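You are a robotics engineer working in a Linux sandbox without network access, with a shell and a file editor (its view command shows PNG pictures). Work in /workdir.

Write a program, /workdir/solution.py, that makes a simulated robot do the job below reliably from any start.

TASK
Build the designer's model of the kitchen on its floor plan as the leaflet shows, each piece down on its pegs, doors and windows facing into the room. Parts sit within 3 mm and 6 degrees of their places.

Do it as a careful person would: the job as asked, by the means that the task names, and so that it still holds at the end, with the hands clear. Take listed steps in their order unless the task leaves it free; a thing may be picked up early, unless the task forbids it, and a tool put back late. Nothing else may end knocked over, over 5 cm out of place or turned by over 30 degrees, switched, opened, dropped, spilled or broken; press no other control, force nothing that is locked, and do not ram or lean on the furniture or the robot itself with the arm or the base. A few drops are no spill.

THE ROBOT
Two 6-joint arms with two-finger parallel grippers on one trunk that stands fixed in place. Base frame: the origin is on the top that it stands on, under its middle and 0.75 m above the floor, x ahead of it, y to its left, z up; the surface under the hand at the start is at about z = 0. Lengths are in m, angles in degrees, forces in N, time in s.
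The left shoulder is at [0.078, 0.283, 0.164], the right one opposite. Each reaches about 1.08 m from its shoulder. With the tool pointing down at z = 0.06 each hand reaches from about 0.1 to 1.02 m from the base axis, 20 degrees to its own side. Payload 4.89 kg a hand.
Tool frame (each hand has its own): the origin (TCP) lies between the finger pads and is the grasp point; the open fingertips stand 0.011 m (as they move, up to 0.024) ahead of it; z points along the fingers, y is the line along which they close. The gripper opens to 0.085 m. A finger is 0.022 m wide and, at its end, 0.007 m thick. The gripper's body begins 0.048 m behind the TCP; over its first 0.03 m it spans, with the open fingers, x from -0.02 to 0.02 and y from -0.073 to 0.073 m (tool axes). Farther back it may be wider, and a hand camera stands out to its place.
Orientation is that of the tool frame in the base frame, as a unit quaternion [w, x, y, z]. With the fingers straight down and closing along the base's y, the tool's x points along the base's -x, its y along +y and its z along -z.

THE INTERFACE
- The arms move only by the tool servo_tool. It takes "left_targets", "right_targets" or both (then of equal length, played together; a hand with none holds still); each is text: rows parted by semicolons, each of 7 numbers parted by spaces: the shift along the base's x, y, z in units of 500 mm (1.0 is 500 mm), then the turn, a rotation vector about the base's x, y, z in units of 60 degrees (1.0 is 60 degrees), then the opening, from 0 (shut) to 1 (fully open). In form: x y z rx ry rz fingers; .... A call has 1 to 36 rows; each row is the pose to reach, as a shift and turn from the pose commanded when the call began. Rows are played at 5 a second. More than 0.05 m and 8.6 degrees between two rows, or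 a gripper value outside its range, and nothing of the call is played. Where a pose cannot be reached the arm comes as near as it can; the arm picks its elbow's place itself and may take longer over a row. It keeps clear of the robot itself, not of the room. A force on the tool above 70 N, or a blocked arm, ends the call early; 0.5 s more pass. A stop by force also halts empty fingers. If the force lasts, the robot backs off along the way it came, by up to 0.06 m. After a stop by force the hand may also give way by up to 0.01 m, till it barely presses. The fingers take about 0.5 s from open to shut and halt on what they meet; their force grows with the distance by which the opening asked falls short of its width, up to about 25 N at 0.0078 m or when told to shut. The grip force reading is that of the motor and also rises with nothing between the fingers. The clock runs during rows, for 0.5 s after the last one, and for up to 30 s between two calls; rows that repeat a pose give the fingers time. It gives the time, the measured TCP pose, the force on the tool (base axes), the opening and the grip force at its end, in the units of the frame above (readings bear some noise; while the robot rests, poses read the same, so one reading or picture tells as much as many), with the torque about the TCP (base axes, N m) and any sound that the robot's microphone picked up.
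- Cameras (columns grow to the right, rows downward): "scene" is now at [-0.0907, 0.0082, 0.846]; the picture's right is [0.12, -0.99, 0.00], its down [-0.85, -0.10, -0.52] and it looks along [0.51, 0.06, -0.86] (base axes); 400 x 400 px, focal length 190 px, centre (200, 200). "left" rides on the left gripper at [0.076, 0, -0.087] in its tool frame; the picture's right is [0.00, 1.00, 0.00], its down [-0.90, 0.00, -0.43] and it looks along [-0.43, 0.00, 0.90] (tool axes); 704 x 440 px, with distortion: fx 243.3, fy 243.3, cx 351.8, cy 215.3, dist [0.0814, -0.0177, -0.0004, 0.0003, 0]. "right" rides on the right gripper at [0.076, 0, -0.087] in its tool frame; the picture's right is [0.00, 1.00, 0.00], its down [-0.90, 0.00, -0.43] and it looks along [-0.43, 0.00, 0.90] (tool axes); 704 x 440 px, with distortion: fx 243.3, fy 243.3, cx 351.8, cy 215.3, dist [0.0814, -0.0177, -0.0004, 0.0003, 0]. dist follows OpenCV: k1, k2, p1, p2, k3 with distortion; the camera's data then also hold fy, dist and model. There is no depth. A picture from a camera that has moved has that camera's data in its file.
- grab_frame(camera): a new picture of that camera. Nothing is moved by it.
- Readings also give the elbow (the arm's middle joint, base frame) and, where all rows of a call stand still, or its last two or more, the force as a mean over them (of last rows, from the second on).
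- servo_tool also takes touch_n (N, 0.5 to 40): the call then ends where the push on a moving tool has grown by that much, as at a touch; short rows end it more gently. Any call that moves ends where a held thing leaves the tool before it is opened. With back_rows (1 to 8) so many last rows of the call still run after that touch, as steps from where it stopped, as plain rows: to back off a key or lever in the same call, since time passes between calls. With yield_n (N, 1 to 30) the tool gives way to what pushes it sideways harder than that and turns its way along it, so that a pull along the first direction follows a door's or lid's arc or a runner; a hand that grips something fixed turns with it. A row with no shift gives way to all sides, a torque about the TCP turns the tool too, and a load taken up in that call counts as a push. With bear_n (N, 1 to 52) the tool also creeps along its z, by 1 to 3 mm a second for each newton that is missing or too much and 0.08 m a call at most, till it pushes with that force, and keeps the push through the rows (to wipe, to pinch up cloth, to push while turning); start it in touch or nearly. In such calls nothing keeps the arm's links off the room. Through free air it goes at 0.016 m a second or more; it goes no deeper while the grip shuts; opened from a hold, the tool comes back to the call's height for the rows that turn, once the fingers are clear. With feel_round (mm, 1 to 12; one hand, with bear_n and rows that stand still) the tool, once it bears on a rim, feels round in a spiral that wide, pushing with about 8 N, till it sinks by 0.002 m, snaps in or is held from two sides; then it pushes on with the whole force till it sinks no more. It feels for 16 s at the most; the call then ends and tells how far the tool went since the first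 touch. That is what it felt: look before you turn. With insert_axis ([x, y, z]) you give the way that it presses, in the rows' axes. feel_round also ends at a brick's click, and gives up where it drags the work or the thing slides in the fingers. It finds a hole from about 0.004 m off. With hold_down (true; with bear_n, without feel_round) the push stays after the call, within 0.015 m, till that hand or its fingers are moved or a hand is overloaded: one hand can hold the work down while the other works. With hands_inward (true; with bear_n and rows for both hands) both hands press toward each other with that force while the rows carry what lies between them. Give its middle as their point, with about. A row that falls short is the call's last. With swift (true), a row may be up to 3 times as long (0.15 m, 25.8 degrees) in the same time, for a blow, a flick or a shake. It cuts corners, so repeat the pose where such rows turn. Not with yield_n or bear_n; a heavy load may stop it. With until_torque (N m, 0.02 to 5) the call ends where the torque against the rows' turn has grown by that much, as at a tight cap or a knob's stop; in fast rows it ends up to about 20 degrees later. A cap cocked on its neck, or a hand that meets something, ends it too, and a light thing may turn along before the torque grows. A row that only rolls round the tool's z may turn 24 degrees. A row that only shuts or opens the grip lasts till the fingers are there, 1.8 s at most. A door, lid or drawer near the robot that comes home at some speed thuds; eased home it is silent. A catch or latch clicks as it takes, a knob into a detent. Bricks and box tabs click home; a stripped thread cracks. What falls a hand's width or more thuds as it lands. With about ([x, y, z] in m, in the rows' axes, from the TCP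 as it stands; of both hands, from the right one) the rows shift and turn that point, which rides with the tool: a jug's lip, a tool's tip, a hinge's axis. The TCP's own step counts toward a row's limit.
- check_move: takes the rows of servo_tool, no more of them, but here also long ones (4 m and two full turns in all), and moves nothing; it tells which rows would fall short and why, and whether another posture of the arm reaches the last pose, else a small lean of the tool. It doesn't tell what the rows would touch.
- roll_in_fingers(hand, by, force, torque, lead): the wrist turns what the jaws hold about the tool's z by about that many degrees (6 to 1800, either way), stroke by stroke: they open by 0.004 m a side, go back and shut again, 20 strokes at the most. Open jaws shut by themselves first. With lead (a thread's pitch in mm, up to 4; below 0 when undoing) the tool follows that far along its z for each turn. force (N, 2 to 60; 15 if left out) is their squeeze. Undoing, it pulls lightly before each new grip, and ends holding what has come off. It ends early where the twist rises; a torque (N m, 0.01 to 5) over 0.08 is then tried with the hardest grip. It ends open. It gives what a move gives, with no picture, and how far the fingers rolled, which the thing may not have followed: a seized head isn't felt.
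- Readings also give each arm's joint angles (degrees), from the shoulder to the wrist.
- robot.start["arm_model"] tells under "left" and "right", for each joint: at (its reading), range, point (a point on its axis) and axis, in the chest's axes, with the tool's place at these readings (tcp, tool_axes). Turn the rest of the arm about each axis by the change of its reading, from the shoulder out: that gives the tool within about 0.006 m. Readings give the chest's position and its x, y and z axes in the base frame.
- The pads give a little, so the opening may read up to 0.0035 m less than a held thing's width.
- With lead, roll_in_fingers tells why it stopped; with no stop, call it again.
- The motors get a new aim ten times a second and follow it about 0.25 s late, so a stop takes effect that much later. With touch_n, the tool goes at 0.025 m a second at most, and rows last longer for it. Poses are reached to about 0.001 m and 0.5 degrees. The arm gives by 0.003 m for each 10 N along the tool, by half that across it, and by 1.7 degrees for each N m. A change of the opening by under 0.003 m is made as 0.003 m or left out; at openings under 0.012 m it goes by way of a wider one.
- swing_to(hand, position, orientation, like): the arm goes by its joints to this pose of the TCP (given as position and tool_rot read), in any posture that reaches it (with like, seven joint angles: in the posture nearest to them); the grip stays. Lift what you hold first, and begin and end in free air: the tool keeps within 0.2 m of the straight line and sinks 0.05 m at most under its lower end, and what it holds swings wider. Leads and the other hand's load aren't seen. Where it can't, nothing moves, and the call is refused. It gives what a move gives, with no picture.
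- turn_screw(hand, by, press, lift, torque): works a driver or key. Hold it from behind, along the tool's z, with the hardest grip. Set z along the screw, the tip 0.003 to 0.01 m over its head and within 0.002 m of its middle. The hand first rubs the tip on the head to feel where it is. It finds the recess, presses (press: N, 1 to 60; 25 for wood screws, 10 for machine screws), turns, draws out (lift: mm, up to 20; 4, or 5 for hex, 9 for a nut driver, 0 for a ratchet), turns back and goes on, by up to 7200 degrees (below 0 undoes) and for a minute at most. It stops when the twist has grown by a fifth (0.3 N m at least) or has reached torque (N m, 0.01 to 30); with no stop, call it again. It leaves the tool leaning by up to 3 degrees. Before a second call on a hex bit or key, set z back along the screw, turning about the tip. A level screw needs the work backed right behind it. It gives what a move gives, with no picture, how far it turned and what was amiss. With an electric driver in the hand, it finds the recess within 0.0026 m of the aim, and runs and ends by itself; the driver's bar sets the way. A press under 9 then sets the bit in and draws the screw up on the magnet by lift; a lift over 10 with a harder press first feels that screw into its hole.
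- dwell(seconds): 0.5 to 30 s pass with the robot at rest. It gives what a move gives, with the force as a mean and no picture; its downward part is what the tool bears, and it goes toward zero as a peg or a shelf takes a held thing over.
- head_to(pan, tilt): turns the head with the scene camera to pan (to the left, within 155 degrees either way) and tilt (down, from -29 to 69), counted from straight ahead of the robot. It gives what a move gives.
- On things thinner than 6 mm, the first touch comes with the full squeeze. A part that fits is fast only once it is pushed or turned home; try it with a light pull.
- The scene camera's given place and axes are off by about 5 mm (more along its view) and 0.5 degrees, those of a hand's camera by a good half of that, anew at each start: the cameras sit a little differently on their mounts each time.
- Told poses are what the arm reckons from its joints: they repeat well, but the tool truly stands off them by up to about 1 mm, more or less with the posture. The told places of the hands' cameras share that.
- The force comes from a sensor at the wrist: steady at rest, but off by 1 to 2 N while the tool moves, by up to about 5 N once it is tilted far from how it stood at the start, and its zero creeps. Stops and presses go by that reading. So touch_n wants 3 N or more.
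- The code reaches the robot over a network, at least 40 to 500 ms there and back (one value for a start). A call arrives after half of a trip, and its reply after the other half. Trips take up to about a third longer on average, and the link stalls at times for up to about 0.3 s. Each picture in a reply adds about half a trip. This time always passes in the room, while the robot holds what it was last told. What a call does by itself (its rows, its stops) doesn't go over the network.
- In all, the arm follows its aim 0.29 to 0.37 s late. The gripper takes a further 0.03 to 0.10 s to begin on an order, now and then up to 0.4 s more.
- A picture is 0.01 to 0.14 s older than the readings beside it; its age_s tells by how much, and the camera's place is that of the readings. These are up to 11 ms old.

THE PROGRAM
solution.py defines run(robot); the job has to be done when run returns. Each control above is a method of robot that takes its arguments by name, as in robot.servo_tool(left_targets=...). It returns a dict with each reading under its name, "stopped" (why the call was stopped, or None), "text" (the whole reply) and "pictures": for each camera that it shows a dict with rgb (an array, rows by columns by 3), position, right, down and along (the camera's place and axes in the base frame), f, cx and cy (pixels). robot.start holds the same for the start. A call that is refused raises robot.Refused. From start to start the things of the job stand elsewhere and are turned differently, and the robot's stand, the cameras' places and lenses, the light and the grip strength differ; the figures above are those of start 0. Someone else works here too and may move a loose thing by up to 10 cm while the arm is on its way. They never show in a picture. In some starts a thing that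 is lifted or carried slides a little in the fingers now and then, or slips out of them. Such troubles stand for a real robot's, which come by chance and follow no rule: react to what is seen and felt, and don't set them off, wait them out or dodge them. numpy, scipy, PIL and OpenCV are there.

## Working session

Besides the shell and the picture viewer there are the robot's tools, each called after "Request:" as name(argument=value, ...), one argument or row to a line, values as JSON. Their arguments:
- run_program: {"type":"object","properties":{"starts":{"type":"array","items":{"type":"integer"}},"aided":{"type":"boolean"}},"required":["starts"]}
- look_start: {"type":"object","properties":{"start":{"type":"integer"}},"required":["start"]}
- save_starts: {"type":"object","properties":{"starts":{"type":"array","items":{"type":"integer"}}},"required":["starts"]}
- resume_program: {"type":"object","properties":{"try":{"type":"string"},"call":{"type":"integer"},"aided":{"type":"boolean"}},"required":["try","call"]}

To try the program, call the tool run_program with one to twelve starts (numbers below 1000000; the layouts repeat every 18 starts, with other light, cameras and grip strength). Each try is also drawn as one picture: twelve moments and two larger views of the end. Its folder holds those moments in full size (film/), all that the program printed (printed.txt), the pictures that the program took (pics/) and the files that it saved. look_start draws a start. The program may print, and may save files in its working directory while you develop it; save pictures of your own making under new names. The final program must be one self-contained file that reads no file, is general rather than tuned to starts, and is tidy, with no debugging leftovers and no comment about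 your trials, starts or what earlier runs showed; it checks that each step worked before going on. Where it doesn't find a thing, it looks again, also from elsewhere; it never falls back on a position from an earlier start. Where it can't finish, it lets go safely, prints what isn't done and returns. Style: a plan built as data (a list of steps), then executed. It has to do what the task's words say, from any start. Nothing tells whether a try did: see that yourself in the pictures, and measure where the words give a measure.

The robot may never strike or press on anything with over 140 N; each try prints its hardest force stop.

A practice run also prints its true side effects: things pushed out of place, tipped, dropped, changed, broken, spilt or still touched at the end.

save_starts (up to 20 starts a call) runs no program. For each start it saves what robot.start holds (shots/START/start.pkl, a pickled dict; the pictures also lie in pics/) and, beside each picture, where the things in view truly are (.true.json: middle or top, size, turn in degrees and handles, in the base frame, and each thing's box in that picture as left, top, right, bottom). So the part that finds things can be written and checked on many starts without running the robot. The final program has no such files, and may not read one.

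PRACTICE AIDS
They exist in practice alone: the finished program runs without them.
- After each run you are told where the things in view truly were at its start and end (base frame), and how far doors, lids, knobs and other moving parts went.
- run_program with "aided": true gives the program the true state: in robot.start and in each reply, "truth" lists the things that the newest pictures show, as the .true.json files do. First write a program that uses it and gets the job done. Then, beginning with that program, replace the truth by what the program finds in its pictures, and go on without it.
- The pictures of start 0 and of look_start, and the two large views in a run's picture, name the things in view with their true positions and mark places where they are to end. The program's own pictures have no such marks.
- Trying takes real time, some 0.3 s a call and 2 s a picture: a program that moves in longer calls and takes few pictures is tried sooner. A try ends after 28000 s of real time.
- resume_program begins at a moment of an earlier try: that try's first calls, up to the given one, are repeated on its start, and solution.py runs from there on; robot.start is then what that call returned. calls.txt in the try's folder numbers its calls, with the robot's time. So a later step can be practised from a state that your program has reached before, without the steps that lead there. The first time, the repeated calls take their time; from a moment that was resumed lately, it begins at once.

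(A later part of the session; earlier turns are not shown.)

```bash
cd /workdir/dev; cat m_view.py m_floor.py x_log.py
```

```text
# ----------------------------------------------------------------------------
# Pictures, and fitting the edges of a known shape to them
# ----------------------------------------------------------------------------

def nudged(frame, values):
    """A pose moved along and turned about its own axes: three shifts, three turns."""
    return frame @ pose(values[:3], turn(values[3:6]))


class View:
    """A picture with its camera's pose, and what of it the robot itself covers."""

    def __init__(self, picture, mount=np.zeros(6), covers=()):
        self.rgb = picture["rgb"].astype(np.float32)
        self.focal = np.array([picture["f"], picture.get("fy", picture["f"])])
        self.centre = np.array([picture["cx"], picture["cy"]])
        self.lens = np.asarray(picture.get("dist", np.zeros(5)), float)
        axes = np.column_stack([picture["right"], picture["down"], picture["along"]])
        self.told = pose(picture["position"], Rotation.from_matrix(axes).as_matrix())
        self.camera = nudged(self.told, mount)
        self.free = self.uncovered(covers)

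    @property
    def eye(self):
        return self.camera[:3, 3]

    def uncovered(self, covers, coarse=4):
        rows, columns = self.rgb.shape[:2]
        grid = np.mgrid[:rows:coarse, :columns:coarse][::-1].transpose(1, 2, 0) + (coarse - 1) / 2
        matrix = np.array([[self.focal[0], 0, self.centre[0]], [0, self.focal[1], self.centre[1]], Z])
        flat = cv2.undistortPoints(grid.reshape(-1, 1, 2), matrix, self.lens).reshape(-1, 2)
        far = apply(self.camera, unit(np.column_stack([flat, np.ones(len(flat))])))
        covered = np.zeros(len(far), bool)
        for solid in covers:
            covered |= solid.hide(self.eye, far)
        covered = ndimage.binary_dilation(covered.reshape(grid.shape[:2]))
        free = ~np.kron(covered, np.ones((coarse, coarse), bool))[:rows, :columns]
        free[:3] = free[-3:] = free[:, :3] = free[:, -3:] = False
        return free

    def pixels(self, points):
        """Where points of the camera's own frame show; off the picture if they don't."""
        depth = points[..., 2]
        x, y = (points[..., i] / np.maximum(depth, 1e-6) for i in (0, 1))
        square = x * x + y * y
        shown = (depth > 0.01) & (square < 3.0)
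        square = np.minimum(square, 3.0)
        k1, k2, p1, p2, k3 = self.lens
        bulge = 1 + square * (k1 + square * (k2 + square * k3))
        bent = np.stack([x * bulge + 2 * p1 * x * y + p2 * (square + 2 * x * x),
                         y * bulge + 2 * p2 * x * y + p1 * (square + 2 * y * y)], axis=-1)
        return np.where(shown[..., None], bent * self.focal + self.centre, -50.0)

    def project(self, points):
        return self.pixels(apply(inv(self.camera), points))

    def shows(self, pixels):
        rows, columns = self.free.shape
        return self.free[np.clip(pixels[..., 1] + 0.5, 0, rows - 1).astype(int),
                         np.clip(pixels[..., 0] + 0.5, 0, columns - 1).astype(int)]

    def colours(self, pixels, how=cv2.INTER_CUBIC):
        maps = pixels.reshape(-1, pixels.shape[-2], 2).astype(np.float32)
        found = cv2.remap(self.rgb, maps, None, how, borderMode=cv2.BORDER_REPLICATE)
        return found.reshape(*pixels.shape[:-1], 3)

    def find_edges(self, pixels, normals, radius, rising):
        """Along each normal: the offset of the best edge within the radius, its strength and its log contrast."""
        steps = np.arange(-radius - 3, radius + 3.01, 0.5)
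        lines = pixels[:, None] + steps[:, None] * normals[:, None]
        sideways = (normals[:, ::-1] * [1, -1])[:, None]
        profile = sum(self.colours(lines + shift * sideways) for shift in (-1, 0, 1)) / 3
        slope = 2 * ndimage.gaussian_filter1d(profile, 1.3, axis=1, order=1)
        strength = np.where(rising[:, None], np.maximum(slope @ [0.2, 0.3, 0.5], 0), np.sqrt((slope ** 2).mean(2)))
        before, here, after = strength[:, 5:-7], strength[:, 6:-6], strength[:, 7:-5]
        offsets = steps[6:-6]
        peak = (here >= before) & (here > after)
        merit = peak * np.sqrt(here) * np.exp(-(offsets / radius) ** 2)
        best = np.arange(len(pixels)), merit.argmax(1)
        bend = np.minimum(before[best] - 2 * here[best] + after[best], -1e-6)
        fine = 0.25 * (before[best] - after[best]) / bend
        level = np.log(np.maximum(profile.mean(2), 3))
        contrast = np.clip(level[best[0], best[1] + 11] - level[best[0], best[1] + 1], -1.3, 1.3)
        return offsets[best[1]] + np.clip(fine, -0.25, 0.25), here[best] * peak[best], contrast


# Sorts of edges: a body's; the rim of a bright, flat area; an inked line round such an area.  The last
# two run counter-clockwise.  In a blurred picture an inked line shows some pixels to its bright side,
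# and any other edge some to its dark side for each unit of log contrast.
BODY, RIM, INK = range(3)
FAINT_EDGE, BLUR_SHIFTS, BLUR_DOUBTS = 2.0, np.array([0.6, 0.3]), (0.3, 0.15)


@dataclass
class Outline:
    """Sample points on a shape's edges, with each edge's direction and sort, and the shape's solid."""
    points: np.ndarray
    ways: np.ndarray
    sorts: np.ndarray
    solid: Boxes = field(default_factory=Boxes)

    @classmethod
    def of(cls, edges, step, sort):
        points, ways = [], []
        for start, end in np.asarray(edges, float):
            length = np.linalg.norm(end - start)
            inset = min(1.5 * MM, 0.3 * length) * unit(end - start)
            samples = spaced(start + inset, end - inset, min(step, max(length / 6, 2 * MM)))
            points += list(samples)
            ways += [unit(end - start)] * len(samples)
        return cls(np.reshape(points, (-1, 3)), np.reshape(ways, (-1, 3)), np.full(len(points), sort))

    @classmethod
    def of_blocks(cls, blocks, solid):
        """The outer edges of blocks that may adjoin each other."""
        edges = [(corners[i], corners[i | bit]) for corners in blocks.corners()
                 for bit in (4, 2, 1) for i in range(8) if not i & bit]
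        whole = cls.of(edges, 3 * MM, BODY)
        first, second = np.roll(whole.ways, 1, axis=1), np.roll(whole.ways, 2, axis=1)
        filled = sum((solid.distances(whole.points + 0.6 * MM * (a * first + b * second)) == 0).any(0)
                     for a in (-1, 1) for b in (-1, 1))
        return cls(whole.points[filled == 1], whole.ways[filled == 1], whole.sorts[filled == 1], solid)

    @classmethod
    def of_drum(cls, radius, height):
        """The two rims of an upright cylinder."""
        spokes = np.array([turn(angle * Z) @ X for angle in range(0, 360, 12)])
        core = Boxes([height / 2 * Z] * 6, [turn(angle * Z) for angle in range(0, 90, 15)],
                     [(0.7 * radius, 0.7 * radius, height / 2)] * 6)
        return cls(np.vstack([radius * spokes, radius * spokes + height * Z]), np.tile(np.cross(Z, spokes), (2, 1)),
                   np.full(2 * len(spokes), BODY), core)

    def __add__(self, other):
        return Outline(np.vstack([self.points, other.points]), np.vstack([self.ways, other.ways]),
                       np.r_[self.sorts, other.sorts], self.solid + other.solid)

    def at(self, frame):
        return Outline(apply(frame, self.points), self.ways @ frame[:3, :3].T, self.sorts, self.solid.at(frame))

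    def only(self, chosen):
        return Outline(self.points[chosen], self.ways[chosen], self.sorts[chosen], self.solid)

    def seen(self, view, frame, others):
        """The samples that a view shows of the shape at a pose."""
        points = apply(frame, self.points)
        index = np.flatnonzero(view.shows(view.project(points)))
        blockers = self.solid.grown(-0.15 * MM).at(frame) + others
        return index[~blockers.hide(view.eye, points[index])]


@dataclass
class Match:
    """What one view says about an outline: for each sample, where the edge was found."""
    view: View
    index: np.ndarray
    normals: np.ndarray
    found: np.ndarray
    strength: np.ndarray
    blur: np.ndarray         # how each of the two blur shifts bears on each sample
    misses: np.ndarray

    @property
    def hits(self):
        return (self.strength > FAINT_EDGE) & (np.abs(self.misses) < 1.0)


def match_edges(outline, view, frame, others, radius):
    index = outline.seen(view, frame, others)
    points = apply(frame, outline.points[index])
    pixels = view.project(points)
    tangents = view.project(points + MM * outline.ways[index] @ frame[:3, :3].T) - pixels
    scale = MM * view.focal[0] / np.linalg.norm(points - view.eye, axis=1)
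    keep = np.linalg.norm(tangents, axis=1) > 0.3 * scale
    index, pixels, normals = index[keep], pixels[keep], unit(tangents[keep])[:, ::-1] * [1, -1]
    if len(index) < 3:
        return None
    offsets, strength, contrast = view.find_edges(pixels, normals, radius, outline.sorts[index] != BODY)
    inked = outline.sorts[index] == INK
    blur = np.column_stack([inked, -contrast * ~inked])
    return Match(view, index, normals, pixels + offsets[:, None] * normals, strength, blur, blur @ BLUR_SHIFTS - offsets)


def fit_outline(outline, views, frame_for, doubts, radii, others=Boxes()):
    """Adjust values, which start at zero, till the outline lies on the pictures' edges.

    frame_for(values, view) is the shape's pose as that view sees it; doubts tell how far each
    value may well be off; radii are the search widths, in pixels, of the successive rounds.
    Returns the values, their covariance and the last round's matches.
    """
    doubts = np.r_[doubts, BLUR_DOUBTS]
    values, steps = np.zeros(len(doubts)), np.diag(doubts * 1e-3)
    stiffness, matches = np.diag(doubts ** -2), []

    def misses_at(trial):
        return np.concatenate([
            ((m.view.project(apply(frame_for(trial[:-2], m.view), outline.points[m.index])) - m.found)
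             * m.normals).sum(1) + m.blur @ (BLUR_SHIFTS + trial[-2:]) for m in matches])

    for radius in radii:
        matches = [match_edges(outline, view, frame_for(values[:-2], view), others, radius)
                   for view in views]
        matches = [m for m in matches if m]
        if not matches:
            break
        misses = misses_at(values)
        slopes = np.column_stack([(misses_at(values + step) - misses) / step.sum() for step in steps])
        strength = np.concatenate([m.strength for m in matches])
        trust = np.clip((strength - FAINT_EDGE) / 6, 0, 1)
        change = np.zeros(len(doubts))
        for softness in np.array([0.5, 0.3, 0.2, 0.15, 0.15]) * radius + 0.15:
            weights = trust / (1 + ((misses + slopes @ change) / softness) ** 2) ** 2
            stiffness = slopes.T @ (weights[:, None] * slopes) + np.diag(doubts ** -2)
            change = -np.linalg.solve(stiffness, slopes.T @ (weights * misses) + values / doubts ** 2)
        values = values + change
        ends = np.cumsum([len(m.index) for m in matches])[:-1]
        for m, part in zip(matches, np.split(misses + slopes @ change, ends)):
            m.misses = part
    return values[:-2], np.linalg.inv(stiffness)[:-2, :-2], matches


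def share_hit(matches):
    """The share of the expected edge points that were found in place."""
    return np.concatenate([m.hits for m in matches]).mean() if matches else 0.0


@dataclass
class Fit:
    """A fitted pose, with the covariance of its six values."""
    pose: np.ndarray
    covariance: np.ndarray
    hits: np.ndarray         # for each expected edge point, whether it was found in place
    axes: np.ndarray         # and along which of the shape's axes its edge runs

    @property
    def count(self):
        return len(self.hits)

    @property
    def share(self):
        return self.hits.sum() / max(self.count, 1)

    @property
    def merit(self):
        """The share, taken with doubt where few points show."""
        return self.hits.sum() / (self.count + 12)

    @property
    def even_share(self):
        """The share, with the short edges counting about as much as the long ones."""
        weights = 1 / (np.bincount(self.axes)[self.axes] + 10)
        return weights @ self.hits / max(weights.sum(), 1e-6)


def fit_pose(outline, views, guess, doubts, radii, others=Boxes(), about=(0, 0, 0)):
    """Fit a shape's whole pose; the doubts are along and about its own axes, at a point of it."""
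    def frame_for(values, _=None):
        return nudged(guess @ pose(about), values) @ pose(np.negative(about))

    values, covariance, matches = fit_outline(outline, views, frame_for, doubts, radii, others)
    index = [k for m in matches for k in m.index]
    return Fit(frame_for(values), covariance, np.array([hit for m in matches for hit in m.hits], bool),
               np.abs(outline.ways[index]).argmax(1))


def slid(frame, values):
    """A pose shifted on the table and turned about the vertical."""
    return pose(frame[:3, 3] + [values[0], values[1], 0], turn(values[2] * Z) @ frame[:3, :3])


CELL = 2 * MM


def grid_over(x0, x1, y0, y1):
    """Points of a level plane: x runs with the columns and y with the rows."""
    return np.dstack(np.meshgrid(np.arange(x0, x1, CELL), np.arange(y0, y1, CELL))).astype(np.float32)


def edge_field(views, height, grid):
    """Edges at a height on which the views agree, as complex numbers at twice their normal's angle."""
    points = np.dstack([grid, np.full(grid.shape[:2], height, np.float32)])
    total, weight = np.zeros(grid.shape[:2], np.complex64), np.full(grid.shape[:2], 0.5, np.float32)
    for view in views:
        coarse = view.project(points[::4, ::4]).astype(np.float32)
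        near = (np.linalg.norm(points[::4, ::4] - view.eye, axis=2) < 0.55) & view.shows(coarse)
        if not near.any():
            continue
        part = tuple(slice(4 * span.start, 4 * span.stop) for span in ndimage.find_objects(near.astype(int))[0])
        pixels = view.project(points[part])
        level = cv2.GaussianBlur(np.log(view.colours(pixels, cv2.INTER_LINEAR) + 12), (0, 0), 0.6)
        slope = cv2.Sobel(level, -1, 1, 0, scale=1 / 8) + 1j * cv2.Sobel(level, -1, 0, 1, scale=1 / 8)
        square = (slope ** 2).sum(2) / 3
        shown = cv2.erode(view.shows(pixels).astype(np.uint8), np.ones((5, 5)))
        total[part] += shown * square / (cv2.dilate(np.abs(square), np.ones((3, 3))) + 0.04 ** 2)
        weight[part] += shown
    return total / weight


class Turned:
    """An edge field laid anew along a yaw, for scoring rectangles that are turned that way."""

    def __init__(self, edges, grid, yaw):
        rows, columns = edges.shape
        self.yaw, axes = yaw, turn(yaw * Z)[:2, :2]
        corners = np.array([(0, 0), (columns, 0), (0, rows), (columns, rows)]) @ axes
        first, size = corners.min(0), np.ptp(corners, axis=0).astype(int) + 1
        self.frame = flat_pose(*(grid[0, 0] + CELL * axes @ first), 0, yaw)
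        across = (edges * np.exp(-2j * np.radians(yaw))).real.astype(np.float32)
        self.across = cv2.warpAffine(across, np.column_stack([axes, axes @ first]), tuple(size),
                                     flags=cv2.INTER_LINEAR | cv2.WARP_INVERSE_MAP)

    def sides(self, x0, x1, y0, y1):
        """For each cell as the origin: how well each side of a rectangle, in mm, lies on an edge."""
        x0, x1, y0, y1 = np.multiply((x0, x1, y0, y1), MM / CELL)
        along_y = cv2.blur(self.across, (1, int(y1 - y0 - 1) | 1))
        along_x = cv2.blur(-self.across, (int(x1 - x0 - 1) | 1, 1))
        x, y = (x0 + x1) / 2, (y0 + y1) / 2
        return [cv2.warpAffine(image, np.array([(1, 0, -dx), (0, 1, -dy)]), image.shape[::-1])
                for image, dx, dy in ((along_y, x0, y), (along_y, x1, y), (along_x, x, y0), (along_x, x, y1))]

    def place(self, row, column):
        return self.frame @ pose((column * CELL, row * CELL, 0))


# ----------------------------------------------------------------------------
# The floor plan and the leaflet
# ----------------------------------------------------------------------------

def rectangle(x0, x1, y0, y1, z):
    """The edges of a level rectangle, given in mm, counter-clockwise."""
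    corners = np.array([(x0, y0, z), (x1, y0, z), (x1, y1, z), (x0, y1, z)]) * MM
    return list(zip(corners, np.roll(corners, -1, axis=0)))


def plate_outline(footprints):
    inked = [edge for span in footprints for edge in rectangle(*span, PLATE_TOP)]
    return Outline.of(rectangle(*PLATE_SPAN, PLATE_TOP), 4 * MM, RIM) + Outline.of(inked, 4 * MM, INK)


FOOTPRINTS = [step.footprint for step in PLAN if step.at[2] == PLATE_TOP]
LARGE_FOOTPRINTS = [(x0, x1, y0, y1) for x0, x1, y0, y1 in FOOTPRINTS if min(x1 - x0, y1 - y0) > 18 and max(x1 - x0, y1 - y0) > 40]
PLATE_ROUGH, PLATE_FINE = plate_outline(LARGE_FOOTPRINTS), plate_outline(FOOTPRINTS)
LEAFLET_LEAN = pose((0, 0, 6.5 * MM), turn(60 * X))
LEAFLET_OUTLINE = Outline.of(rectangle(-210, 210, 0, 269, 0), 8 * MM, RIM)
LEAFLET_SOLID = (Boxes.spanning((-211, 211, -2, 271, -8, 1)).at(LEAFLET_LEAN)
                 + Boxes.spanning((-211, 211, -2, 180, 0, 8), (-170, 170, 60, 180, 0, 100)))


def spot_plate(views):
    """The plate's rough pose: where its rim and its large footprints show best."""
    grid = grid_over(-0.05, 0.75, -0.42, 0.42)
    edges, best = edge_field(views, PLATE_TOP * MM, grid), (-np.inf, None)
    for yaw in range(0, 360, 2):
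        laid = Turned(edges, grid, yaw)
        scores = sum(sum(laid.sides(*span)) for span in [PLATE_SPAN, *LARGE_FOOTPRINTS])
        if scores.max() > best[0]:
            best = scores.max(), laid.place(*np.unravel_index(scores.argmax(), scores.shape))
    return best[1]


def calibrate(views, floor):
    """The plate's pose and one camera's error on its mount, from views at several yaws."""
    mount, doubts = np.zeros(6), [10 * MM, 10 * MM, 3] + [4 * MM] * 3 + [0.5] * 3
    for outline, radii in (PLATE_ROUGH, (10, 8, 5, 3)), (PLATE_FINE, (2, 1.5, 1.5)):
        def as_seen(values, view):
            return view.camera @ inv(nudged(view.told, mount + values[3:])) @ slid(floor, values)

        values, _, matches = fit_outline(outline, views, as_seen, doubts, radii)
        floor, mount = slid(floor, values), mount + values[3:]
    return floor, mount, share_hit(matches)


def find_leaflet(views, floor):
    """The pose of the leaflet's lower edge, looked for behind the plate."""
    best = -1, None
    for x, y in itertools.product((-0.04, -0.013, 0.013, 0.04), (0.15, 0.175, 0.2)):
        guess = floor @ pose((x, y, 0))
        values, _, matches = fit_outline(LEAFLET_OUTLINE, views, lambda v, _: slid(guess, v) @ LEAFLET_LEAN,
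                                         [0.03, 0.03, 6], (20, 12, 8, 5, 3))
        best = max(best, (share_hit(matches), slid(guess, values)), key=lambda found: found[0])
    return best[1]


# ---- development log (not part of the final program) ----
import pickle, time, traceback
LOG, STATE = [], dict(pics=0, t=0.0, truth=None, b=None, step=None)
def say(*a): print('%5.0f' % STATE['t'], *a, flush=True)
def r1(v, k=1): return str(np.round(np.asarray(v, float), k).tolist()).replace(' ', '')
def slim(a): return {k: v for k, v in a.reading.items() if k not in ('pictures', 'text', 'truth', 'arm_model')}
def snap(b):
    s = b.site
    return dict(pic=STATE['pics'], t=STATE['t'], floor=s.floor, leaflet=vars(s.leaflet), racks=vars(s.bare_racks), built=[PLAN.index(st) for st in s.built],
        step=STATE['step'] and PLAN.index(STATE['step']), loose=[{**vars(p), 'kind': p.kind.name} for p in s.loose], lost=[{**vars(p), 'kind': p.kind.name} for p in s.lost],
        views=[v.number for v in s.views],
        arms={a.side: dict(reading=slim(a), aim=a.aim, mount=a.mount, opening=a.opening,
            load=a.load and dict(name=a.load.piece.kind.name, hold=a.load.hold, grip=vars(a.load.transfer.grip), goal=a.load.transfer.goal, release=a.load.transfer.release)) for a in b.arms})
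class Spy:
    def __init__(s, robot): s._r = robot; s.start = robot.start; s.Refused = robot.Refused
    def __getattr__(s, name):
        f = getattr(s._r, name)
        def g(**k):
            r = f(**k); STATE['t'] = r.get('time', STATE['t'])
            if name == 'grab_frame':
                STATE['pics'] += 1; STATE['truth'] = r.get('truth')
                LOG.append(('pic', k['camera'], r.get('truth'), {a.side: (slim(a), a.mount) for a in STATE['b'].arms}))
            if r.get('stopped'): say('STOPPED', r['stopped'][:120])
            t = r.get('text', '')
            for w in ('thud', 'click', 'crack', 'sound'):
                if w in t: say('SOUND', t[max(0, t.index(w) - 40):t.index(w) + 60].replace('\n', ' ')); break
            return r
        return g
def wrap_method(cls, name, before=None, after=None, log=True):
    f = getattr(cls, name)
    def g(self, *a, **k):
        b = STATE['b']
        if log and b and b.site is not None: LOG.append((name, snap(b), [getattr(x, 'side', None) or getattr(getattr(x, 'kind', None), 'name', None) or getattr(x, 'number', None) or (x if isinstance(x, (bool, np.bool_, np.ndarray)) else None) for x in a]))
        if before: before(self, *a, **k)
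        r = f(self, *a, **k)
        if after: after(self, r, *a, **k)
        return r
    setattr(cls, name, g)
_fit_pose = fit_pose
FITS = []
def fit_pose(*a, **k):
    r = _fit_pose(*a, **k); FITS.append(r); del FITS[:-60]; return r
_calibrate = calibrate
def calibrate(*a):
    r = _calibrate(*a); say('calibrate %.2f' % r[2], r1(r[1][:3] / MM), r1(r[1][3:], 2)); return r
def fs(f): return '%.2f/%.2f/%d' % (f.share, f.even_share, f.count)
def true_of(kind, near):
    tt = [t for t in STATE['truth'] or [] if t['name'].endswith(kind.name)]
    return min(tt, key=lambda t: np.linalg.norm(t['centre'][:2] - near[:2])) if tt else None
def terr(kind, frame):
    c = apply(frame, (kind.solid.corners().reshape(-1, 3).max(0) + kind.solid.corners().reshape(-1, 3).min(0)) / 2); t = true_of(kind, c)
    return t and r1((t['centre'] - c) / MM) + ' %.0f' % wrap(t['yaw'] - yaw_of(frame))
def _looked(a, v): v.number = STATE['pics'] - 1
def _pick(b, p, t):
    g = t.grip
    say('PICK', p.kind.name, t.arm.side, r1(p.middle, 2), 'w%.0f o%.0f' % (g.width / MM, t.opening / MM), 'contact', r1(g.contact / MM, 0), 'lean %.0f' % np.linalg.norm(t.arm.yaw_and_lean(t.tool_at(p))[1]), 'merit %.2f' % g.merit(p.kind, (p.pose, t.goal)))
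def _approached(b, r, p, t): say('  over %.2f' % p.share, 'true-est', terr(p.kind, p.pose))
def _picked(b, r, p, t):
    a = t.arm; LOG.append(('lifted', snap(b), [a.side])); v = a.look(); f = a.load.fit([v], a.tool, b.site.sights())
    say('  lifted w%.1f' % (a.width / MM), 'F', r1(a.force), fs(f), 'slid', slid_by(a, inv(a.tool) @ f.pose), 'true', terr(p.kind, a.tool @ a.load.hold))
def slid_by(a, hold):
    g = a.load.transfer.grip; sl = pose(-g.contact) @ g.tool @ hold @ pose(g.contact)
    return r1(sl[:3, 3] / MM) + r1(rotvec_of(sl))
def off(frame, place):
    d = inv(place) @ frame
    return r1(d[:3, 3] / MM) + r1(rotvec_of(d @ flat_pose(0, 0, 0, -30 * round(yaw_of(d) / 30))))
def _sight(b, *a): FITS.clear()
def _sighted(b, fit, a, w, e=None):
    k = a.load.piece.kind; n = 2 if w else 1
    sd = max(np.sqrt(np.linalg.eigvalsh((J @ fit.covariance @ J.T)[:2, :2]).max()) for h in k.hole_points for J in [np.c_[np.eye(3), np.radians(np.cross(np.eye(3), h - a.load.transfer.grip.contact)).T]])
    say('  sight' + '+' * bool(e) + '*' * bool(w), ' '.join('%.2f' % f.share for f in FITS[:n]), fs(FITS[n]), *(['SLID', fs(fit)] if fit is not FITS[n] else []), 'at', off(fit.pose, b.site.floor @ STATE['step'].pose),
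        'slid', slid_by(a, a.load.hold), 'sd%.1f' % (sd / MM), 'true', terr(k, a.tool @ inv(a.load.transfer.grip.tool)))
def _push(b, a, home): STATE['f'] = a.force; STATE['pushing'] = []
def _played(a, r, *x, **k):
    if STATE.get('pushing') is not None: STATE['pushing'].append(r1(a.force - STATE['f']) + ' %.1f' % ((a.tool[2, 3] - a.aim[2, 3]) / MM))
def _pushed(b, r, a, home): say('  push', r, *STATE['pushing']); STATE['pushing'] = None
def _stands(b, *a): STATE['n'] = STATE['pics']
def _stood(b, r, st, v):
    f = FITS[-1]; say('  stands', st.kind.name, r, fs(f), off(f.pose, b.site.floor @ st.pose), 'looks', STATE['pics'] - STATE['n'], 'true', terr(st.kind, b.site.floor @ st.pose))
def _surveyed(b, r): say('survey', r1(b.site.floor[:2, 3], 3), r1(yaw_of(b.site.floor)), 'missing', [k.name for k in b.site.missing()], [(p.kind.name[:5], int(p.share * 100)) for p in b.site.loose if not p.sure])
def _detected(s, r, span, lying):
    if lying: say('detect', r1(span, 2), 'missing', [k.name for k in s.missing()], [(p.kind.name[:5], int(p.share * 100), r1(p.middle, 3), r1(p.up, 0)) for p in s.loose[-2:] + s.doubtful[:2]])
def _examine(b, p): STATE['was'] = p.share
def _examined(b, r, p): say('examine', p.kind.name, p.sure, '%.2f -> %.2f' % (STATE['was'], p.share), r1(p.middle, 2), 'true-est', terr(p.kind, p.pose))
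def _face(b, p): STATE['n'] = STATE['pics']
def _faced(b, r, p):
    if len(getattr(p, 'scores', ())) > 1: say('face', p.kind.name, p.faced, r1(p.scores, 2), 'looks', STATE['pics'] - STATE['n'])
wrap_method(Arm, 'look', None, _looked, False)
wrap_method(Arm, 'play', None, _played, False)
wrap_method(Site, 'detect', None, _detected)
wrap_method(Site, 'note')
wrap_method(Builder, 'approach', None, _approached)
wrap_method(Builder, 'pick', _pick, _picked)
wrap_method(Builder, 'plan')
wrap_method(Builder, 'sight_load', _sight, _sighted)
wrap_method(Builder, 'push', _push, _pushed)
wrap_method(Builder, 'stands', _stands, _stood)
wrap_method(Builder, 'survey', lambda b: STATE.update(b=b), _surveyed)
wrap_method(Builder, 'examine', _examine, _examined)
wrap_method(Builder, 'face', _face, _faced)
wrap_method(Builder, 'mend')
wrap_method(Builder, 'set_down', lambda b, a, g: say('  set down', r1(g[:3, 3], 2)))
wrap_method(Builder, 'watch', None, lambda b, r, a, g: say('  watch', r))
_carry_out = Builder.carry_out
def carry_out(b, st):
    STATE['step'] = st
    under = [s for s in PLAN if s.kind.pegs and s.at[2] + s.kind.size[2] == st.at[2] and abs(s.at[0] - st.at[0]) < 60 and abs(s.at[1] - st.at[1]) < 60]
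    if st in STATE.setdefault('failed', []) or any(s not in b.site.built for s in under): return
    try: _carry_out(b, st)
    except GivingUp as e:
        say('FAILED', e); STATE['failed'].append(st)
        if b.holder and b.holder.load.piece.kind.racked: raise
    pickle.dump(LOG, open('log.pkl', 'wb'))
Builder.carry_out = carry_out
_run = run
def run(robot):
    t0 = time.process_time()
    try:
        _run(Spy(robot))
    except Exception:
        print(traceback.format_exc())
    finally:
        pickle.dump(LOG, open('log.pkl', 'wb')); say('end cpu', round(time.process_time() - t0), 'pics', STATE['pics'])
```

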